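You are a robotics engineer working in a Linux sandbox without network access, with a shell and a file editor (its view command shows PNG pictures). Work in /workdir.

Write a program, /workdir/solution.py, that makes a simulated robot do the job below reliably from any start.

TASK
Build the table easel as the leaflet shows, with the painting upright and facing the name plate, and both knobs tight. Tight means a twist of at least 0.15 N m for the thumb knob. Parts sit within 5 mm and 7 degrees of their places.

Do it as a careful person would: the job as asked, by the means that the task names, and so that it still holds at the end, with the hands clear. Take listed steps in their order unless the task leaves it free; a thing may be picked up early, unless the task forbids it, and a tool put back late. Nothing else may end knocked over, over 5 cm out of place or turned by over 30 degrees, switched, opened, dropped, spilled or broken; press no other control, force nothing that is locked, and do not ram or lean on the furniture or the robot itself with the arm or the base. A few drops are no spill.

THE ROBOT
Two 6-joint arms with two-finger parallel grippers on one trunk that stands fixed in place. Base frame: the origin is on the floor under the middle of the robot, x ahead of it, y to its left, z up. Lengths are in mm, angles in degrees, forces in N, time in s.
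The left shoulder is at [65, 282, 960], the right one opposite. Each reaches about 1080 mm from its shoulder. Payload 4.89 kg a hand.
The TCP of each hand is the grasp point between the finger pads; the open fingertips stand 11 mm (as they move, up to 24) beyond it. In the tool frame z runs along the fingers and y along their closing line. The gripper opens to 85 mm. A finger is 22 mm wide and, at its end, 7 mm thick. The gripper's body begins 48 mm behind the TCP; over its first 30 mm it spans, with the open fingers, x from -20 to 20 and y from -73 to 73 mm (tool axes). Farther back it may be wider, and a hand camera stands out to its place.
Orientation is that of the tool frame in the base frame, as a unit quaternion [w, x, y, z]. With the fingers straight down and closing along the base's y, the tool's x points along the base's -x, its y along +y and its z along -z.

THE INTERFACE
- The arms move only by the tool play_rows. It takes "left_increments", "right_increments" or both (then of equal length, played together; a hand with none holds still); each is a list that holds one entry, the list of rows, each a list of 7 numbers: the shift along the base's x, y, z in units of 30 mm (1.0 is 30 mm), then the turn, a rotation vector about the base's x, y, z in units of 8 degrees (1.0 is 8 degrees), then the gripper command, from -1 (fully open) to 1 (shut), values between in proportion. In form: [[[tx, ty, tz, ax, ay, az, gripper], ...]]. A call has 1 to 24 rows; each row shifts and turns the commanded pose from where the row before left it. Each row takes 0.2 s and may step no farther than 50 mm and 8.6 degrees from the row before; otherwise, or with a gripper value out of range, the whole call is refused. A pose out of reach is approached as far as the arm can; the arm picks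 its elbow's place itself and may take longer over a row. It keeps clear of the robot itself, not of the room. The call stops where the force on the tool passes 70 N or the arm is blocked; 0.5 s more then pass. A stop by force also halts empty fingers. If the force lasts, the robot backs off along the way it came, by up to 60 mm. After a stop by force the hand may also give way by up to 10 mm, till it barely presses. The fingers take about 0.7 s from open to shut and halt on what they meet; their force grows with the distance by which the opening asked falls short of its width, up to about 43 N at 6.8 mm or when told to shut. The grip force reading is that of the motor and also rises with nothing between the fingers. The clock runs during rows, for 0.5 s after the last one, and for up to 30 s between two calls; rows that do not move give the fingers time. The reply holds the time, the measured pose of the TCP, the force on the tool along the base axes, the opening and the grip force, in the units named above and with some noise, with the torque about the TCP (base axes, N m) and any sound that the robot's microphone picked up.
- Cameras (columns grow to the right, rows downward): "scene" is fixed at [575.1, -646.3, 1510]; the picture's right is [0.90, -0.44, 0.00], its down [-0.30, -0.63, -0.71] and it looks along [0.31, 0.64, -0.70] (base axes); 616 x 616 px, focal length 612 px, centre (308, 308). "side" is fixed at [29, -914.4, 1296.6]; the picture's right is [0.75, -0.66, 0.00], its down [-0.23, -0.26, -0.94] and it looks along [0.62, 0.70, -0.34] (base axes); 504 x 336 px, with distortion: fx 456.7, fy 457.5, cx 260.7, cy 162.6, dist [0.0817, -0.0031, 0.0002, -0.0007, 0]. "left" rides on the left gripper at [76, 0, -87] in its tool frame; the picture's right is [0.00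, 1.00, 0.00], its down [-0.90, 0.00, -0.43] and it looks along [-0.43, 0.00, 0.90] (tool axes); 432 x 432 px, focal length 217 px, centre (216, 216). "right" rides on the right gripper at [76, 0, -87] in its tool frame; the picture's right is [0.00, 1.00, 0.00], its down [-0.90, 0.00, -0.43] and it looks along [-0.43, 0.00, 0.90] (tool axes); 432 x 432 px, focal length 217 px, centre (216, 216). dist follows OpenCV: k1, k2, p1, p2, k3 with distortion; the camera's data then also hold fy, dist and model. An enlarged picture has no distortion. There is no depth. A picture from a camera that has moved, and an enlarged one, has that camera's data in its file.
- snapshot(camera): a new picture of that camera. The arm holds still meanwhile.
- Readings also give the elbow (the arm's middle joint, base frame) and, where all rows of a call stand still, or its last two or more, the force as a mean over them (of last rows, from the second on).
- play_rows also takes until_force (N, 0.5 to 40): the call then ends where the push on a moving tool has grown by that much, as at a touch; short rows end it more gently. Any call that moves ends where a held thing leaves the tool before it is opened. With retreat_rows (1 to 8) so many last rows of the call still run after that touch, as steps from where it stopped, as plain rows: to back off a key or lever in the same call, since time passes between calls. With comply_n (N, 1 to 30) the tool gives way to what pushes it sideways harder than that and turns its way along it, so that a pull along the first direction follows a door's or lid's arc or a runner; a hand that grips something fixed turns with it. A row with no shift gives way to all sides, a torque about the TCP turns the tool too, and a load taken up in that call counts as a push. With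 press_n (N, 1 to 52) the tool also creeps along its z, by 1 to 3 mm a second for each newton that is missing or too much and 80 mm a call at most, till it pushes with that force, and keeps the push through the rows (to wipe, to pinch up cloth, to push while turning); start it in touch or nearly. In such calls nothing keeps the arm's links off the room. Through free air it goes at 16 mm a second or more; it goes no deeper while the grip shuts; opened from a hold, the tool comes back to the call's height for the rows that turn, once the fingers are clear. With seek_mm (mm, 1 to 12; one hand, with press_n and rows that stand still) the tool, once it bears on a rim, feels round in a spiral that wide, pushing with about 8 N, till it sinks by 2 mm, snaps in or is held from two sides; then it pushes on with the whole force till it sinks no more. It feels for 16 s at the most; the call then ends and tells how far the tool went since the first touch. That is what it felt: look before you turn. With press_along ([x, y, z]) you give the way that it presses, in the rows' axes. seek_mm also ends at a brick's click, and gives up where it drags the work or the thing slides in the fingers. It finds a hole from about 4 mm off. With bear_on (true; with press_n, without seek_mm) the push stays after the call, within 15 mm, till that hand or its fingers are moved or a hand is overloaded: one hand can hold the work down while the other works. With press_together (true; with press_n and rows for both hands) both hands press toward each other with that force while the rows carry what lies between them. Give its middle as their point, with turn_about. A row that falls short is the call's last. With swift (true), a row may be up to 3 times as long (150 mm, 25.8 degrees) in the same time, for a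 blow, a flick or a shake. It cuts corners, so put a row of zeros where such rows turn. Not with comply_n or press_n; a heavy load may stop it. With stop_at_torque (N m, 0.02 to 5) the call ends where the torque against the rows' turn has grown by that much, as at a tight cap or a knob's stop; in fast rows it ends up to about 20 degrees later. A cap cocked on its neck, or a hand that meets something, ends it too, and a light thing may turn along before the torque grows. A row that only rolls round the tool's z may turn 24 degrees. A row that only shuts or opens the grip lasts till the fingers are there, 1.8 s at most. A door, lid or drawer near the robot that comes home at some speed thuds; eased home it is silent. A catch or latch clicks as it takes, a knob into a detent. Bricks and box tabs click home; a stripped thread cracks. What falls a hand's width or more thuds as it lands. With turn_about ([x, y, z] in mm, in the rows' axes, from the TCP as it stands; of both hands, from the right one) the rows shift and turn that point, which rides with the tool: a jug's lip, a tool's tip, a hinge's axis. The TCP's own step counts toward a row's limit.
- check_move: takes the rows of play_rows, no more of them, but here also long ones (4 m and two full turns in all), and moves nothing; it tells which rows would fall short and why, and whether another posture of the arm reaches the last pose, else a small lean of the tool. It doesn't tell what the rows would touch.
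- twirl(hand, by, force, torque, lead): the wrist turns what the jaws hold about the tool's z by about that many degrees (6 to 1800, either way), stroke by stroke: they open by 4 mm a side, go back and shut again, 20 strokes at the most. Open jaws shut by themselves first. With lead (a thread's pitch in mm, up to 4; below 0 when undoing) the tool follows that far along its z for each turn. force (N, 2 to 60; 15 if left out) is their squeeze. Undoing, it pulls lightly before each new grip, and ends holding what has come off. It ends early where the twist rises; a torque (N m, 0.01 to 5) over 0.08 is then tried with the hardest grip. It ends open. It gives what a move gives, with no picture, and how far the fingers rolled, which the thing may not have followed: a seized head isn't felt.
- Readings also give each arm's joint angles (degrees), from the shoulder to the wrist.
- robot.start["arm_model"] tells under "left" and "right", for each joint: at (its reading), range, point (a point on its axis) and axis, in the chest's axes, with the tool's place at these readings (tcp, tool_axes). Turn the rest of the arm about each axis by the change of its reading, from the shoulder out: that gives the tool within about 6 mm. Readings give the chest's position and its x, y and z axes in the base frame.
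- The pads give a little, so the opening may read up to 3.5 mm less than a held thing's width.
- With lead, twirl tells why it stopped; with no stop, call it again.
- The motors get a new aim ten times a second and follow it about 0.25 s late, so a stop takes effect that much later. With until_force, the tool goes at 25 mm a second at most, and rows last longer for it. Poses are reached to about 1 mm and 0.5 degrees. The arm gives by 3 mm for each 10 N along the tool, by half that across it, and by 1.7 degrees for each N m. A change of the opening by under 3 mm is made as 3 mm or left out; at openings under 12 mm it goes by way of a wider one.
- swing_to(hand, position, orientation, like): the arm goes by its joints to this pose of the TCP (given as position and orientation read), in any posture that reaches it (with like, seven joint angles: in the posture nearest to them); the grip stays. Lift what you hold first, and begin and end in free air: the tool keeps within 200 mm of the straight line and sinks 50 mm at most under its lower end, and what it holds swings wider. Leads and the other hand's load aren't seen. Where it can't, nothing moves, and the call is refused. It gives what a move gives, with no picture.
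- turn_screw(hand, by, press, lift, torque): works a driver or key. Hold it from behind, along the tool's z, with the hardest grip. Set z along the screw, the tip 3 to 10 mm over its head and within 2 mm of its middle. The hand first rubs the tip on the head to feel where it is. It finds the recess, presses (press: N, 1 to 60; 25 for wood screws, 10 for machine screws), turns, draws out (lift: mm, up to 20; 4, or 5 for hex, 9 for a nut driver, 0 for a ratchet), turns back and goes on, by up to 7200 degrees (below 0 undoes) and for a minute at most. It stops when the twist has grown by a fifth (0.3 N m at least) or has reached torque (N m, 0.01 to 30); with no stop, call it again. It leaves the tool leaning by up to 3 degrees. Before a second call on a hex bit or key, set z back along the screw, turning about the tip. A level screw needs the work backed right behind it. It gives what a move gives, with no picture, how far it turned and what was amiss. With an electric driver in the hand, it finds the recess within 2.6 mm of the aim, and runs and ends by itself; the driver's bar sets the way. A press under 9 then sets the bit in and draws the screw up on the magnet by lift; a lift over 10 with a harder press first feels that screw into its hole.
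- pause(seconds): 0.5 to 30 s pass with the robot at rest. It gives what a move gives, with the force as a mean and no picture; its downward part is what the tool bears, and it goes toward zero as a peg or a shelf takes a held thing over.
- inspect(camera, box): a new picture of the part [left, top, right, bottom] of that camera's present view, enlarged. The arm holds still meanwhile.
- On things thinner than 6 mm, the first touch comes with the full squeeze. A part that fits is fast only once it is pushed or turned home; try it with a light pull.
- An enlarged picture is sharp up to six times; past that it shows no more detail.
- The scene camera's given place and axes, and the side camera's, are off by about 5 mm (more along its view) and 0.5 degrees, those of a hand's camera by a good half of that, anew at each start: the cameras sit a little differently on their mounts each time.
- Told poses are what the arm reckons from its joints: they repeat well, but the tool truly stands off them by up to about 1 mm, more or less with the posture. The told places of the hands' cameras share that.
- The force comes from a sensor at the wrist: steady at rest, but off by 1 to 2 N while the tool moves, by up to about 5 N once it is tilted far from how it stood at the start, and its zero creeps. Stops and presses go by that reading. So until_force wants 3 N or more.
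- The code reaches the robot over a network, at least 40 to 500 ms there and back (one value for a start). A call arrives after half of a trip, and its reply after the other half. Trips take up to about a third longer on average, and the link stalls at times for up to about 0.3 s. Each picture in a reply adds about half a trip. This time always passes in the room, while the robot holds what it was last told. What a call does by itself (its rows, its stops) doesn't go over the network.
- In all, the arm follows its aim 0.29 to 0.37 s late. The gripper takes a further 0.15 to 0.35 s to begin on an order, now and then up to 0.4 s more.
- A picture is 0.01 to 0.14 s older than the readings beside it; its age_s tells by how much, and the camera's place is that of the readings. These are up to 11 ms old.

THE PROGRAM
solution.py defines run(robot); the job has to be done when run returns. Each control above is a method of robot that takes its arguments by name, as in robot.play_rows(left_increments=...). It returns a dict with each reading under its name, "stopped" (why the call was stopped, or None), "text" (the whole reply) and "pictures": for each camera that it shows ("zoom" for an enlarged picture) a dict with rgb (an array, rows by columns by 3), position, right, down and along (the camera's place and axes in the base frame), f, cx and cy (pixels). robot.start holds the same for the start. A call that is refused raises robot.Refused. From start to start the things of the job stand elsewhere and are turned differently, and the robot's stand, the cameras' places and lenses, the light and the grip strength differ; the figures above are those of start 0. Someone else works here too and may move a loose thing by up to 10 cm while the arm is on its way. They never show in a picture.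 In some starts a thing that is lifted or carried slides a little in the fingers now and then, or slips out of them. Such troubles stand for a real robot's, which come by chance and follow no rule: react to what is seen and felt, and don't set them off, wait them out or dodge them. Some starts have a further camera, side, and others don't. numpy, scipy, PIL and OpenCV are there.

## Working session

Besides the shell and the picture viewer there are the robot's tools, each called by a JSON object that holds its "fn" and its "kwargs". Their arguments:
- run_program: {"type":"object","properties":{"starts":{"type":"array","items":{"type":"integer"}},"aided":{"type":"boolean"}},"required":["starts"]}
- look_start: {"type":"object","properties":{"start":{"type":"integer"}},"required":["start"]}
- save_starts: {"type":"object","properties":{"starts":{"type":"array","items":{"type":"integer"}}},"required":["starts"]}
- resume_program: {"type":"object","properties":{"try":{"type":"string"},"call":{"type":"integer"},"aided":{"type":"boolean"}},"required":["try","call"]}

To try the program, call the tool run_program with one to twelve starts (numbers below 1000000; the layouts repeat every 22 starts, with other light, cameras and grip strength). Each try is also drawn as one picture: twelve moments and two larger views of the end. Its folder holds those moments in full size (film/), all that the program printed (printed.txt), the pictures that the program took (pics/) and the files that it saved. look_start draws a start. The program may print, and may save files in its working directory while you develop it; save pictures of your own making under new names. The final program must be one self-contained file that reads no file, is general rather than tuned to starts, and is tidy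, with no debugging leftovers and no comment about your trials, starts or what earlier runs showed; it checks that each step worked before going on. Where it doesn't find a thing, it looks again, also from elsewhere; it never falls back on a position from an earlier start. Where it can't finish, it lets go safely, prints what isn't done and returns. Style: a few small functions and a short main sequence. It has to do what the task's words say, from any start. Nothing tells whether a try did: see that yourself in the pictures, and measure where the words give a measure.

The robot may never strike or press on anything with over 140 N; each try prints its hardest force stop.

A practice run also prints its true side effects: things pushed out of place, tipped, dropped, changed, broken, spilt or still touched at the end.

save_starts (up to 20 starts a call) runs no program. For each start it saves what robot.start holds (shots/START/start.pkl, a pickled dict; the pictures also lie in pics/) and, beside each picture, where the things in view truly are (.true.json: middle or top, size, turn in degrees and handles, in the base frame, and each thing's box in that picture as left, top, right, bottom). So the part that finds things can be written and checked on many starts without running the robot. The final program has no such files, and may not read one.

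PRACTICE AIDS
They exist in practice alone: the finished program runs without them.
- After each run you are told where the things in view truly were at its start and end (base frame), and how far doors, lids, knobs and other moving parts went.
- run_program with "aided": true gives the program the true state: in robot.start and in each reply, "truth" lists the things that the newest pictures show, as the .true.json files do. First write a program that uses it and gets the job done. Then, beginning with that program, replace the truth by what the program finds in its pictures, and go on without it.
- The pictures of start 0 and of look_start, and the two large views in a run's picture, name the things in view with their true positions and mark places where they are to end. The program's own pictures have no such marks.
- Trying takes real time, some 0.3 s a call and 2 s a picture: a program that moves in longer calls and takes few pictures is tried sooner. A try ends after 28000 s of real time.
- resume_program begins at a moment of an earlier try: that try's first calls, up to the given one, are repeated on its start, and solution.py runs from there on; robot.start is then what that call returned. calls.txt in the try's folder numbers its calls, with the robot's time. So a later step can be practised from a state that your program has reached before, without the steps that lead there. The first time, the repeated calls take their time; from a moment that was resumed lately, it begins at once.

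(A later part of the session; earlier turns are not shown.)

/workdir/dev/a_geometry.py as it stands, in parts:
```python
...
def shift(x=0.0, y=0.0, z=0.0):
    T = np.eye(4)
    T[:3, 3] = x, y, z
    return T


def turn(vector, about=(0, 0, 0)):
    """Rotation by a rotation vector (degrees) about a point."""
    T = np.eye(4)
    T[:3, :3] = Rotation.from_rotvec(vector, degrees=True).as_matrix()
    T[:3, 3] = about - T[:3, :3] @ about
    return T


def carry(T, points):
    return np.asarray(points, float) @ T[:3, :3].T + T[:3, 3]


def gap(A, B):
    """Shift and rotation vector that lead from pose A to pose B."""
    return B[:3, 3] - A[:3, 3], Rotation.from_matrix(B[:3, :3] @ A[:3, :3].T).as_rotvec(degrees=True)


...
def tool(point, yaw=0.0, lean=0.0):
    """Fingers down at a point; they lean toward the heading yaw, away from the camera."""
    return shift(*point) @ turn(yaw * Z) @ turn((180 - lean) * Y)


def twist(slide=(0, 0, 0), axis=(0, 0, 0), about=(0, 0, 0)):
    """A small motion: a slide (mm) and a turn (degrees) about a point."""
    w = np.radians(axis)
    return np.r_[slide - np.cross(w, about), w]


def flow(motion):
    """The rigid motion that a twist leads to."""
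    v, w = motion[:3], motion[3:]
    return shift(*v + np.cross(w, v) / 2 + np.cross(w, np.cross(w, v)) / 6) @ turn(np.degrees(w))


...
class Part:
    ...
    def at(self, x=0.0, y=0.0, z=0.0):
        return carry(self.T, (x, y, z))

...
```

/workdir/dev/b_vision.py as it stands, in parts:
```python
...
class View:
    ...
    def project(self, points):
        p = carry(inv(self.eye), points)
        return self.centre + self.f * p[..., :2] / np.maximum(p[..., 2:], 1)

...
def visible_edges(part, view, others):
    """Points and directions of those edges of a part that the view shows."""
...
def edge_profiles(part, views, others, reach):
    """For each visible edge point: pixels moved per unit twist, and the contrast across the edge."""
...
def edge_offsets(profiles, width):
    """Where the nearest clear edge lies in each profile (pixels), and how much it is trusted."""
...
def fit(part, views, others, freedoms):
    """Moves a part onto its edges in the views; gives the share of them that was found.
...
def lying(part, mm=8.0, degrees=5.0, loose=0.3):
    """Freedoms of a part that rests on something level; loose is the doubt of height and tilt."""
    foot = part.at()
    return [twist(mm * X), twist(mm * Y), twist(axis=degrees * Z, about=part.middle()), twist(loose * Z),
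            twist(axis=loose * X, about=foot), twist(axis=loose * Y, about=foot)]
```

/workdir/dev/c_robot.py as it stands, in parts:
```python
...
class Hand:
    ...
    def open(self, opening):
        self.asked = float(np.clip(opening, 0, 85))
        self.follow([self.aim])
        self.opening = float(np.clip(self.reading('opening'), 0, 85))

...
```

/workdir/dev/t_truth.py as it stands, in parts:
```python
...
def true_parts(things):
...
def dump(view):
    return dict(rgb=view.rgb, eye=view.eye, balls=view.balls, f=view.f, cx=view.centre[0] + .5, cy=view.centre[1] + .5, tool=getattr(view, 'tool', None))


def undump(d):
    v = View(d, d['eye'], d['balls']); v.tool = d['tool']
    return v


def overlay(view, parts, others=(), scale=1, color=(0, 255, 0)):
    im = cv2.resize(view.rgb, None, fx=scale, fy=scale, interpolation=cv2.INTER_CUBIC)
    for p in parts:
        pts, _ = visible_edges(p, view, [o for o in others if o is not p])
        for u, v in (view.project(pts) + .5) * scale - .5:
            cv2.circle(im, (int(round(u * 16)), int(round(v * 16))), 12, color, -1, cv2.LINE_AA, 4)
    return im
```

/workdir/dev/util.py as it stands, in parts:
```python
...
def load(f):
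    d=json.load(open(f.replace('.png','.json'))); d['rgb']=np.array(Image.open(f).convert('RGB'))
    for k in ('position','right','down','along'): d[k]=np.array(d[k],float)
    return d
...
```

```bash
cd /workdir/dev; cat >> b_vision.py <<'EOF'


def lens_error(part, views, others):
    """The twist (tool frame) by which a hand's camera sits off, from several views of one part."""
    prior = np.r_[[3.0] * 3, [0.006] * 3, [20.0] * 2, 0.5, 0.002, 0.002, 0.2]
    normal, right = np.diag(prior ** -2), np.zeros(12)
    centre = part.at()
    about = np.array([twist(e) for e in (X, Y, Z)] + [twist(axis=np.degrees(e), about=centre) for e in (X, Y, Z)]).T
    for view in views:
        copy = Part(part.kind, part.T)
        if fit(copy, [view], others, lying(copy, 12, 4, 2.5)) < 0.4:
            continue
        gains, profiles = edge_profiles(copy, [view], others, 9)
        gains = gains @ about
        doubt = inv(gains.T * edge_offsets(profiles, 1.5)[1] / 4 @ gains + 1e-3 * np.eye(6))
        weight = inv(doubt + np.diag([0.3] * 3 + [0.001] * 3) ** 2)
        R, eye = view.tool[:3, :3], view.eye[:3, 3]
        camera = np.array([twist(e) for e in R.T] + [twist(axis=np.degrees(e), about=eye) for e in R.T]).T
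        model = np.c_[-inv(about) @ camera, np.eye(6)]
        d, r = gap(part.T, copy.T)
        normal += model.T @ weight @ model
        right += model.T @ weight @ np.r_[d, np.radians(r)]
    solution = np.linalg.solve(normal, right)
    part.T = flow(about @ solution[6:]) @ part.T
    return solution[:3], np.degrees(solution[3:6])
EOF
cat > lib.py <<'EOF'
import glob, os
_d=os.path.dirname(os.path.abspath(__file__))
for _f in sorted(glob.glob(_d+'/[a-h]_*.py'))+[_d+'/t_truth.py']:
    exec(compile(open(_f).read(),_f,'exec'))
import pickle, time
from PIL import Image
np.set_printoptions(precision=2,suppress=True,linewidth=160)
def sheet(ims,cols,f='/tmp/m.png'):
    h=max(i.shape[0] for i in ims); w=max(i.shape[1] for i in ims)
    M=np.zeros((-(-len(ims)//cols)*h,cols*w,3),'u1')
    for k,i in enumerate(ims): M[k//cols*h:k//cols*h+i.shape[0],k%cols*w:k%cols*w+i.shape[1]]=i
    Image.fromarray(M).save(f)
EOF
cat > o_calib.py <<'EOF'
from lib import *
ims=[]; CL=[]
for s in (0,3,4,12):
    D=pickle.load(open(f'../runs/007_start{s}/data.pkl','rb'))
    lens={}
    for h in ('left','right'):
        parts=true_parts(D['truth']); base=parts['base']; T0=base.T
        views=[undump(d) for d in D['calib'][h]]
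        L=D['mount'][h]; others=[p for p in parts.values() if p is not base]
        if not views: print(s,h,'none'); continue
        t=time.time()
        for it in range(2):
            d,r=lens_error(base,views,others)
            L=shift(*d)@turn(r,L[:3,3])@L
            for v in views: v.eye=v.tool@L
        print(s,h,len(views),'mount',D['mount'][h][:3,3],'err',*gap(D['mount'][h],L),'base',*gap(T0,base.T),round(time.time()-t,1))
        for v in views:
            c=Part('base',base.T); q=fit(c,[v],others,lying(c,3,2,1)); print('     ',round(q,2),*gap(base.T,c.T))
            CL.append((s,'base',c,v,others))
        lens[h]=L
    for name,h,d in D['close']:
        if h not in lens: continue
        v=undump(d); v.eye=v.tool@lens[h]; p=parts[name]; T0=p.T; others=[o for o in parts.values() if o is not p]
        q=fit(p,[v],others,lying(p,6,5,.3)); print('  ',name,h,round(q,2),*gap(T0,p.T))
        CL.append((s,name,p,v,others))
        if s in (3,12): ims.append(overlay(v,[p],others))
sheet(ims[:16],4)
pickle.dump([(s,n,p.kind,p.T,dump(v),[(o.kind,o.T) for o in oo]) for s,n,p,v,oo in CL],open('/tmp/close.pkl','wb'))
EOF
python o_calib.py
```

```text
0 left 6 mount [ 76.53   0.23 -86.75] err [ 5.58 -1.53 -2.93] [-0.26  0.1   0.12] base [-0.77 -0.09  0.2 ] [-0.24 -0.21 -0.38] 1.2
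      0.91 [ 0.08 -0.04  0.39] [0.06 0.14 0.07]
      0.92 [-0.03  0.33  0.15] [ 0.3  -0.29  0.12]
      0.96 [ 0.4   0.15 -0.35] [ 0.13 -0.32 -0.04]
      0.92 [-0.04 -0.3  -0.52] [-1.05  0.94  0.08]
      0.96 [-0.02  0.06  0.43] [0.33 0.36 0.03]
      0.92 [-0.08 -0.4  -0.58] [-0.85 -0.49 -0.17]
0 right 1 mount [ 75.4    0.23 -87.3 ] err [-0.2   0.01 -0.33] [-0.09  0.37  0.04] base [-1.83 -0.57 -0.01] [-0.01 -0.04 -0.17] 0.2
      0.96 [ 0.01 -0.01 -0.03] [-0.02 -0.01 -0.  ]
   post 1 left 0.78 [-0.31  0.58  0.1 ] [0.   0.16 0.02]
   collar 1 left 0.99 [-0.67  0.23  0.01] [ 0.    0.01 -0.09]
   ledge left 1.0 [-0.79 -0.22  0.19] [ 0.03  0.02 -0.53]
   bar left 1.0 [-0.59 -0.36  0.21] [ 0.04 -0.01  0.21]
   painting right 0.74 [-0.29  0.13  0.01] [0.04 0.13 0.33]
   rail right 0.86 [-2.44 -0.94 -0.06] [ 0.01 -0.03 -0.17]
   plate right 0.68 [-6.3   3.37  0.02] [-0.01 -0.02  0.36]
   knob 1 right 0.77 [-1.14 -0.81  0.03] [-0.03 -0.01 -0.45]
   knob 2 right 0.65 [-0.63 -0.97  0.08] [ 0.   -0.01  0.  ]
3 left 8 mount [ 76.1  -0.3 -86.9] err [-0.12  0.41 -1.18] [-0.02  0.23  0.25] base [-0.33 -0.56 -0.19] [0.07 0.3  0.09] 1.3
      0.96 [-0.03 -0.1   0.13] [0.09 0.67 0.08]
      0.93 [ 0.03 -0.13 -0.15] [0.12 0.16 0.02]
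      0.88 [ 0.09  0.08 -0.23] [-0.32  0.08 -0.13]
      0.84 [0.08 0.34 0.02] [-0.18 -0.15 -0.07]
      0.91 [-0.06 -0.36 -0.46] [ 0.53  0.07 -0.03]
      0.88 [-0.58  0.08 -0.12] [-0.26 -0.15  0.11]
      0.93 [-0.16 -0.32 -0.14] [0.33 0.69 0.16]
      0.89 [ 0.12  0.15 -0.04] [-0.27  0.2  -0.08]
3 right 6 mount [ 77.68   0.19 -87.34] err [-2.61  0.54 -0.97] [-0.24  0.1   0.07] base [-1.15 -0.77 -0.23] [ 0.04  0.22 -0.03] 1.1
      0.85 [-0.12 -0.21 -0.01] [0.13 0.4  0.15]
      0.89 [ 0.21  0.14 -0.39] [-0.22 -0.18  0.01]
      0.81 [-0.22 -0.08  0.43] [0.01 0.18 0.05]
      0.91 [-0.02 -0.22 -0.5 ] [0.5  0.17 0.07]
      0.78 [-0.44 -0.    0.11] [ 0.19 -0.13 -0.01]
      0.88 [ 0.07  0.05 -0.12] [-0.25  0.38 -0.2 ]
   post 1 left 0.88 [ 0.04 -1.14  0.14] [-0.09  0.33 -0.34]
   collar 1 left 1.0 [ 0.92 -0.4   0.11] [ 0.   -0.    0.39]
   bar left 1.0 [ 0.39 -0.9   0.11] [-0.   -0.05  0.47]
   ledge right 0.92 [-0.77 -0.3   0.09] [-0.11 -0.01 -0.  ]
   painting right 0.99 [-0.96 -1.1   0.24] [0.01 0.37 0.05]
   rail right 0.88 [-1.18 -0.39 -0.03] [-0.02 -0.   -0.39]
   plate right 0.83 [-0.68 -1.01 -0.01] [-0.02 -0.05  0.08]
   knob 1 right 0.82 [-0.01 -0.82  0.03] [ 0.01 -0.02  0.01]
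   knob 2 right 0.94 [-0.74 -1.26  0.03] [ 0. -0.  0.]
4 left 3 mount [ 76.6    0.75 -86.7 ] err [-1.71 -0.29 -1.59] [-0.33  0.62  0.16] base [-0.55 -0.25  0.05] [-0.12  0.09 -0.56] 0.6
      0.96 [ 0.1   0.04 -0.55] [-0.26 -0.21  0.06]
      0.88 [-0.2  -0.1   0.54] [0.08 0.2  0.05]
      0.91 [ 0.04 -0.09 -0.26] [ 0.19  0.04 -0.06]
4 right 1 mount [ 75.2  -0.6 -87.3] err [-0.85 -0.01 -2.07] [-0.09  0.27  0.04] base [ 4.53  0.96 -0.06] [-0.01 -0.04 -0.34] 0.2
      0.86 [ 0.03  0.03 -0.04] [-0.06 -0.05 -0.04]
   post 1 left 0.69 [ 1.11 -0.49  0.03] [ 0.01  0.04 -0.64]
   collar 1 left 0.98 [ 0.28 -1.17 -0.08] [-0.06  0.18 -0.2 ]
   ledge left 1.0 [-0.27 -0.58  0.28] [ 0.03  0.   -0.43]
   bar left 1.0 [ 0.55 -0.34  0.26] [ 0.02  0.   -0.07]
   crest left 0.58 [ 0.43 -0.83  0.02] [ 0.01 -0.04 -0.58]
   painting right 0.99 [ 4.37  0.05 -0.2 ] [ 0.2  -0.13 -0.1 ]
   rail right 0.74 [ 4.15  0.95 -0.16] [ 0.    0.03 -0.2 ]
   plate right 0.73 [-1.86 -3.23  0.02] [ 0.02 -0.01 -0.12]
   knob 1 right 0.72 [3.97 0.75 0.01] [ 0.02 -0.    0.08]
   knob 2 right 0.83 [ 3.04  0.5  -0.11] [ 0.01  0.01 -0.  ]
12 left 8 mount [ 75.77  -0.07 -86.55] err [-0.54 -0.47  0.67] [0.03 0.36 0.18] base [-0.18  0.11 -0.44] [ 0.07  0.22 -0.47] 1.5
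      0.9 [-0.36  0.02  0.14] [0.49 0.71 0.06]
      0.85 [ 0.07 -0.04 -0.37] [ 0.16 -0.07 -0.01]
      0.78 [ 0.15  0.08 -0.3 ] [-0.47 -0.17 -0.02]
      0.8 [-0.28 -0.24  0.02] [0.   0.23 0.01]
      0.89 [-0.22  0.03 -0.05] [ 0.23 -0.77 -0.05]
      0.88 [0.1  0.21 0.1 ] [-0.29 -0.2  -0.08]
      0.91 [-0.09 -0.14 -0.13] [0.6  0.34 0.05]
      0.92 [0.05 0.22 0.33] [-0.03  0.58 -0.03]
12 right 3 mount [ 77.47  -0.4  -87.35] err [-7.09  0.07 -0.36] [0.   0.45 0.16] base [-0.74 -0.5  -0.02] [ 0.1   0.1  -0.59] 0.6
      0.87 [-0.08  0.14 -0.19] [ 0.42 -0.05  0.01]
      0.82 [-0.19 -0.05  0.14] [-0.08  0.27 -0.04]
      0.85 [ 0.08  0.07 -0.12] [-0.12 -0.02 -0.05]
   post 1 left 0.78 [-0.14 -0.27  0.09] [0.01 0.25 0.39]
   ledge left 0.87 [ 0.29 -0.21  0.41] [ 0.02 -0.02 -0.14]
   bar left 0.96 [-0.13 -1.02  0.22] [-0.    0.02 -0.1 ]
   knob 2 left 0.88 [ 1.05 -0.16  0.05] [0. 0. 0.]
   collar 1 right 0.96 [ 0.26 -0.52 -0.1 ] [-0.02  0.03 -0.04]
   painting right 0.9 [-0.17 -0.29  0.02] [-0.   -0.    0.12]
   rail right 0.84 [-0.03 -0.29 -0.08] [-0.02 -0.   -0.31]
   plate right 0.86 [-0.06 -0.85 -0.01] [-0.02 -0.02  0.19]
   knob 1 right 0.96 [-0.29  0.15  0.02] [-0.    0.01 -0.  ]
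```

View /tmp/m.png

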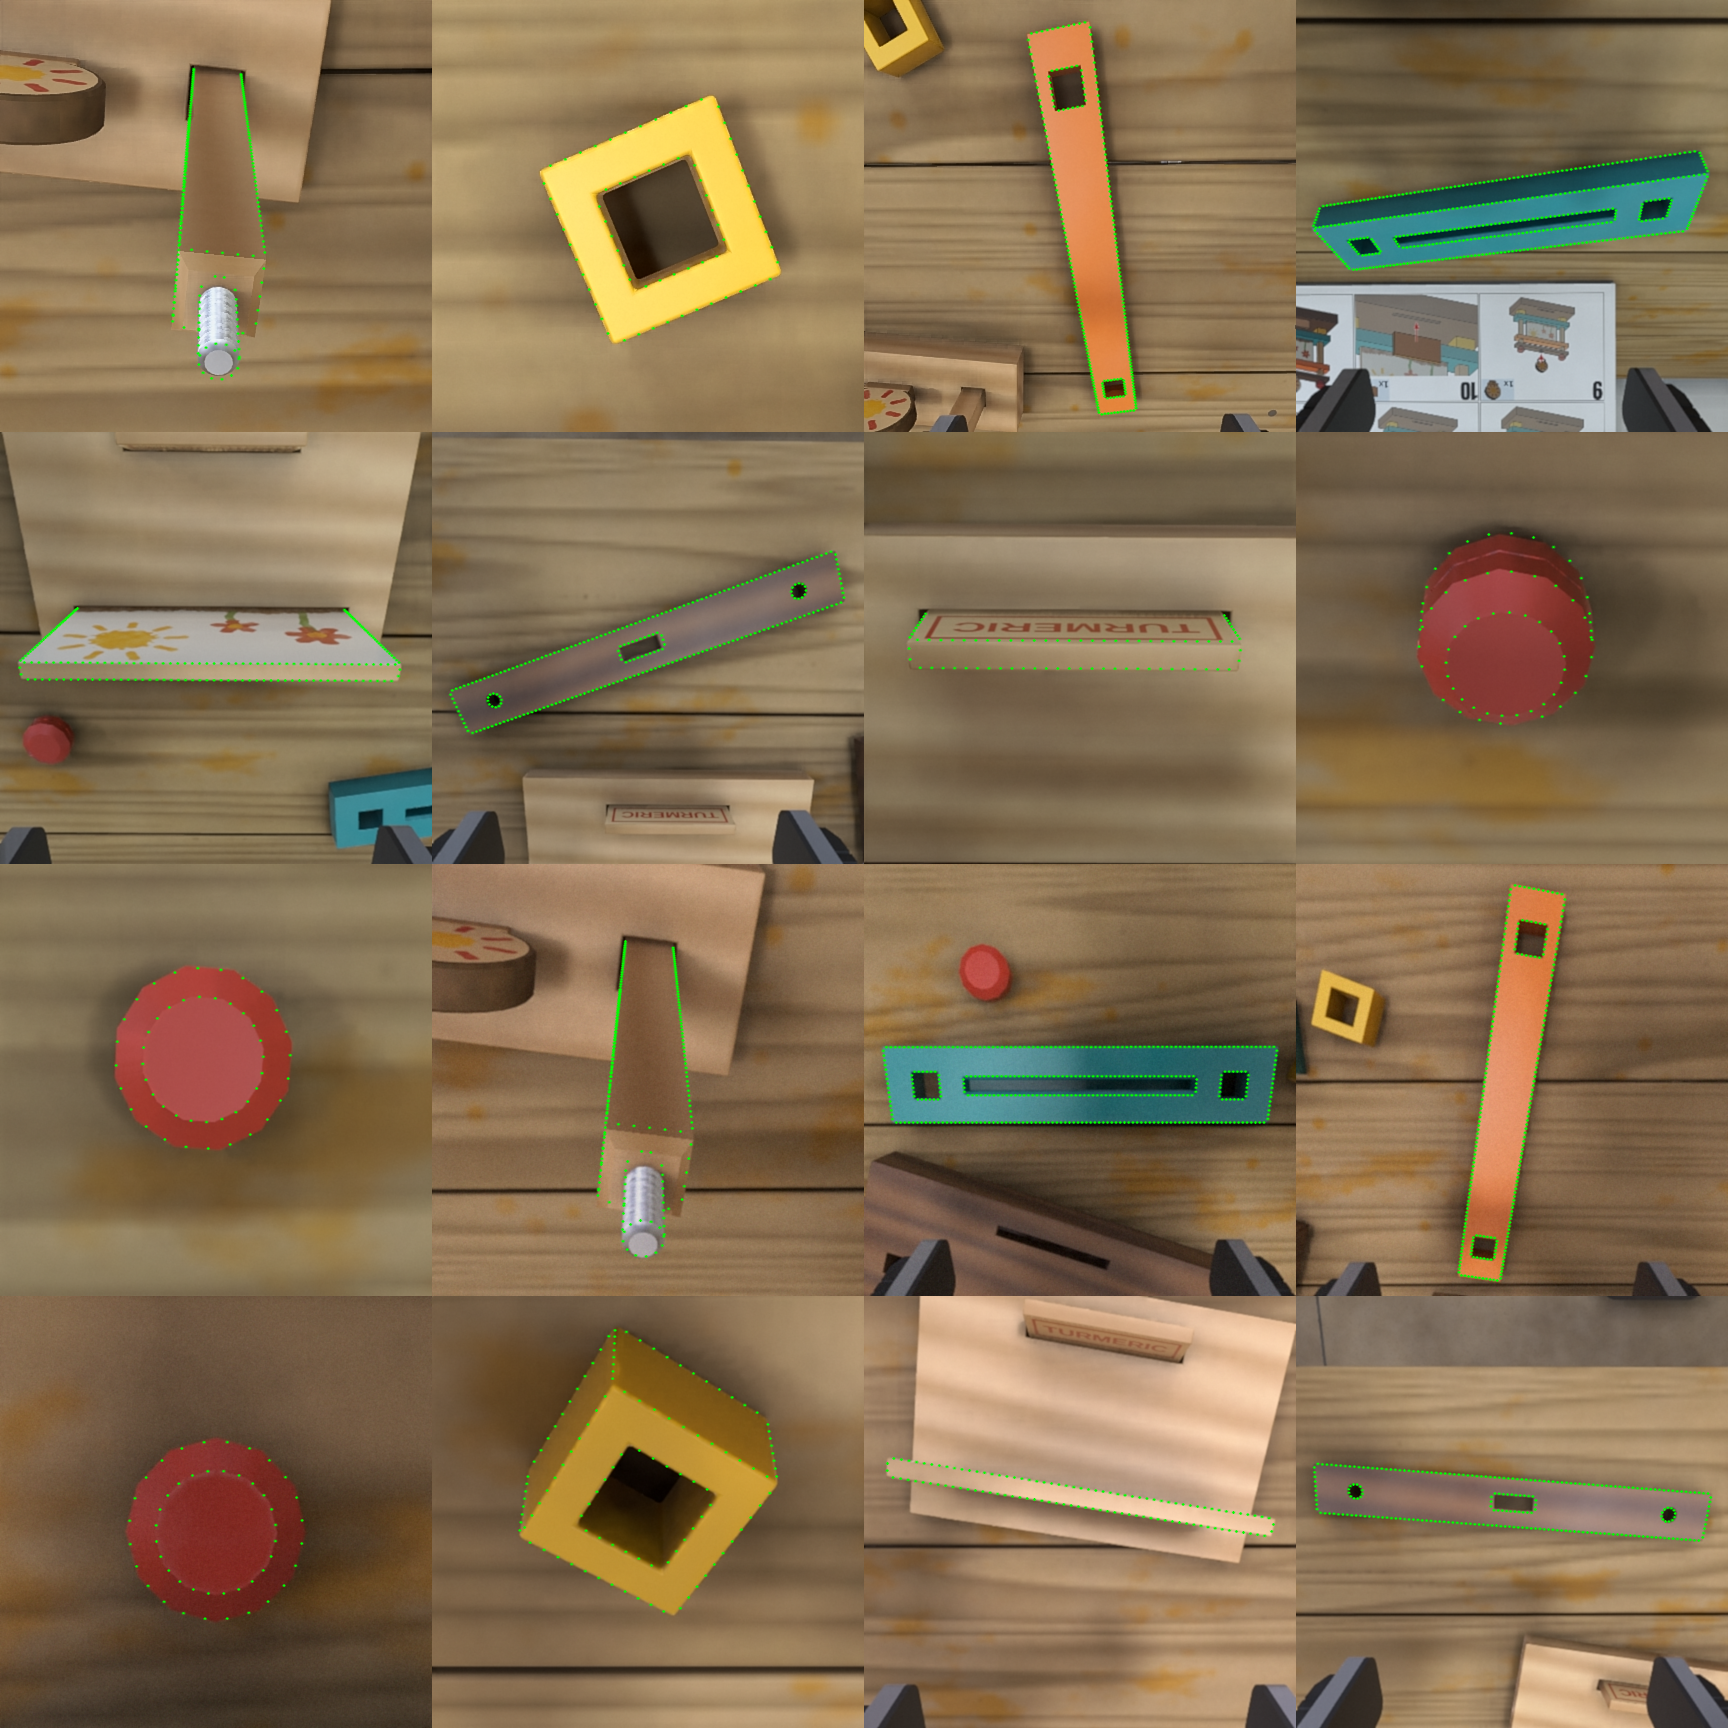

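```bash
cd /workdir/dev; cat > o_resid.py <<'EOF'
from lib import *
import sys, collections
CL=pickle.load(open(sys.argv[1],'rb'))
acc=collections.defaultdict(list)
for s,n,kind,T,d,oo in CL:
    if kind not in sys.argv[2:]: continue
    p=Part(kind,T); v=undump(d); others=[Part(*o) for o in oo]
    pts,dirs=visible_edges(p,v,others)
    g,pr=edge_profiles(p,[v],others,9); off,tr=edge_offsets(pr,3)
    L=carry(inv(T),pts); Dl=dirs@T[:3,:3]; G=g[:,:3]@T[:3,:3]
    for l,dl,gl,o,t in zip(L,Dl,G,off,tr):
        k=np.argmax(np.abs(dl))
        if abs(dl[k])<.999: continue
        key=(kind,'xyz'[k],*[round(float(l[j]),1)+0. for j in range(3) if j!=k])
        acc[key].append((*[gl[j] for j in range(3) if j!=k],o,t))
for key in sorted(acc):
    a=np.array(acc[key]); 
    if len(a)<8: continue
    w=a[:,3]; A=a[:,:2]
    sol=np.linalg.solve((A.T*w)@A+np.diag([0.01,0.01 if key[1]=='z' else 0.3*w.sum()]),(A.T*w)@a[:,2])
    print(key,len(a),'trust %.2f'%w.mean(),sol)
EOF
python o_resid.py /tmp/close.pkl base ledge collar rail bar | awk '{$1=$1};1' | tr -d "'(),[]" | paste - - 
```

```text
bar x -14.0 16.0 352 trust 0.96 -0.07 -0.01	bar x -7.7 16.0 48 trust 0.88 0.2 0.02
bar x 7.7 16.0 48 trust 0.89 -0.18 -0.02	bar x 14.0 16.0 352 trust 0.97 0.07 0.01
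bar y -110.0 16.0 44 trust 0.84 -0.07 0.21	bar y -95.7 16.0 24 trust 0.83 -0.01 0.15
bar y -80.3 16.0 24 trust 0.83 -0.13 0.18	bar y 80.3 16.0 24 trust 0.68 0.41 0.05
bar y 95.7 16.0 24 trust 0.93  0.19 -0.07	bar y 110.0 16.0 44 trust 0.78  0.32 -0.02
base x -55.0 0.0 644 trust 0.49 0.24 0.07	base x -55.0 30.0 3312 trust 0.71  0.02 -0.02
base x -41.4 30.0 1044 trust 0.68  0.38 -0.04	base x -33.6 30.0 1044 trust 0.91 -0.08 -0.08
base x -0.5 30.0 432 trust 0.86  0.06 -0.04	base x 14.5 30.0 432 trust 0.77 -0.24 -0.21
base x 55.0 0.0 368 trust 0.58 -0.22 0.19	base x 55.0 30.0 3312 trust 0.72 -0.09 -0.05
base y -115.0 30.0 1584 trust 0.73 -0.09 0.03	base y -95.5 30.0 216 trust 0.96  0.05 -0.01
base y -80.5 30.0 216 trust 0.74 -0.05 0.33	base y -36.3 30.0 29 trust 0.84 0.12 0.04
base y -36.2 30.0 79 trust 0.79 0.29 0.18	base y 36.2 30.0 83 trust 0.74 -0.33 0.24
base y 36.3 30.0 25 trust 0.74 -0.3 0.24	base y 80.5 30.0 216 trust 0.75 0.17 0.28
base y 95.5 30.0 216 trust 0.91 -0.12 0.04	base y 115.0 0.0 88 trust 0.70 -0.07 0.01
base y 115.0 30.0 1584 trust 0.69 0.05 0.12	base z -115.0 -55.0 84 trust 0.78  0.4 -0.34
base z -115.0 55.0 48 trust 0.80 0.4 0.21	base z 115.0 -55.0 108 trust 0.81 -0.07 -0.22
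base z 115.0 55.0 72 trust 0.82  0.27 -0.12	collar x -14.0 20.0 44 trust 0.94 -0.02 -0.13
collar x -7.7 20.0 24 trust 0.81  0.01 -0.02	collar x 7.7 20.0 24 trust 0.94 0.02 0.09
collar x 14.0 0.0 22 trust 0.89 0.06 0.21	collar x 14.0 20.0 44 trust 0.88 -0.02 0.01
collar y -14.0 0.0 11 trust 0.89 -0.02 -0. 	collar y -14.0 20.0 44 trust 0.93 -0.01 -0.11
collar y -7.7 20.0 24 trust 0.74 -0.01 0.2 	collar y 7.7 20.0 24 trust 0.86  0.04 -0.01
collar y 14.0 0.0 11 trust 0.90  0.04 -0. 	collar y 14.0 20.0 44 trust 0.91 -0. 0.11
collar z -14.0 -14.0 8 trust 0.76 0.07 0.02	collar z -14.0 14.0 16 trust 0.65 -0.04 -0.08
collar z 14.0 -14.0 8 trust 0.75 -0.08 0.05	collar z 14.0 14.0 16 trust 0.67 -0.14 -0.01
ledge x -21.0 18.0 352 trust 0.91 -0.04 -0.16	ledge x -7.7 18.0 48 trust 0.88  0.11 -0.26
ledge x -5.3 18.0 212 trust 0.60  0.09 -0.13	ledge x 5.3 18.0 212 trust 0.79 -0.12 0.25
ledge x 7.7 18.0 48 trust 0.85 -0.17 0.1 	ledge x 21.0 0.0 88 trust 0.80 -0.4 0. 
ledge x 21.0 18.0 352 trust 0.91  0.09 -0.13	ledge y -110.0 18.0 64 trust 0.84 -0.25 0.01
ledge y -95.7 18.0 24 trust 0.90 -0.21 -0.03	ledge y -80.3 18.0 24 trust 0.63 -0.44 0.13
ledge y -66.5 18.0 16 trust 0.75 -0.33 0.09	ledge y 66.5 18.0 16 trust 0.86 0.19 0.02
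ledge y 80.3 18.0 24 trust 0.84 0.28 0. 	ledge y 95.7 18.0 24 trust 0.91  0.17 -0.01
ledge y 110.0 18.0 64 trust 0.88 0.22 0.01	rail x -13.0 12.0 352 trust 0.73  0.23 -0.02
rail x -4.5 12.0 40 trust 0.47  0.64 -0.01	rail x 4.5 12.0 40 trust 0.52 -0.56 -0.03
rail x 13.0 12.0 352 trust 0.75 -0.23 0. 	rail y -110.0 12.0 40 trust 0.44  0.02 -0.01
rail y -12.5 12.0 12 trust 0.10 1.35 0.01	rail y 12.5 12.0 12 trust 0.27 -0.49 0.04
rail y 110.0 12.0 40 trust 0.48 -0.07 0.01	
```

```bash
cd /workdir/dev; python - <<'EOF'
from lib import *
CL=pickle.load(open('/tmp/close.pkl','rb'))
ims=[]
for s,n,kind,T,d,oo in CL:
    if kind=='post':
        v=undump(d); u=v.project(carry(T,[(0,0,168)]))[0].astype(int)
        u=np.clip(u,90,432-90)
        ims.append(cv2.resize(v.rgb[u[1]-90:u[1]+90,u[0]-90:u[0]+90],None,fx=2.2,fy=2.2,interpolation=cv2.INTER_CUBIC))
sheet(ims,4)
EOF
```

```text
(no output)
```

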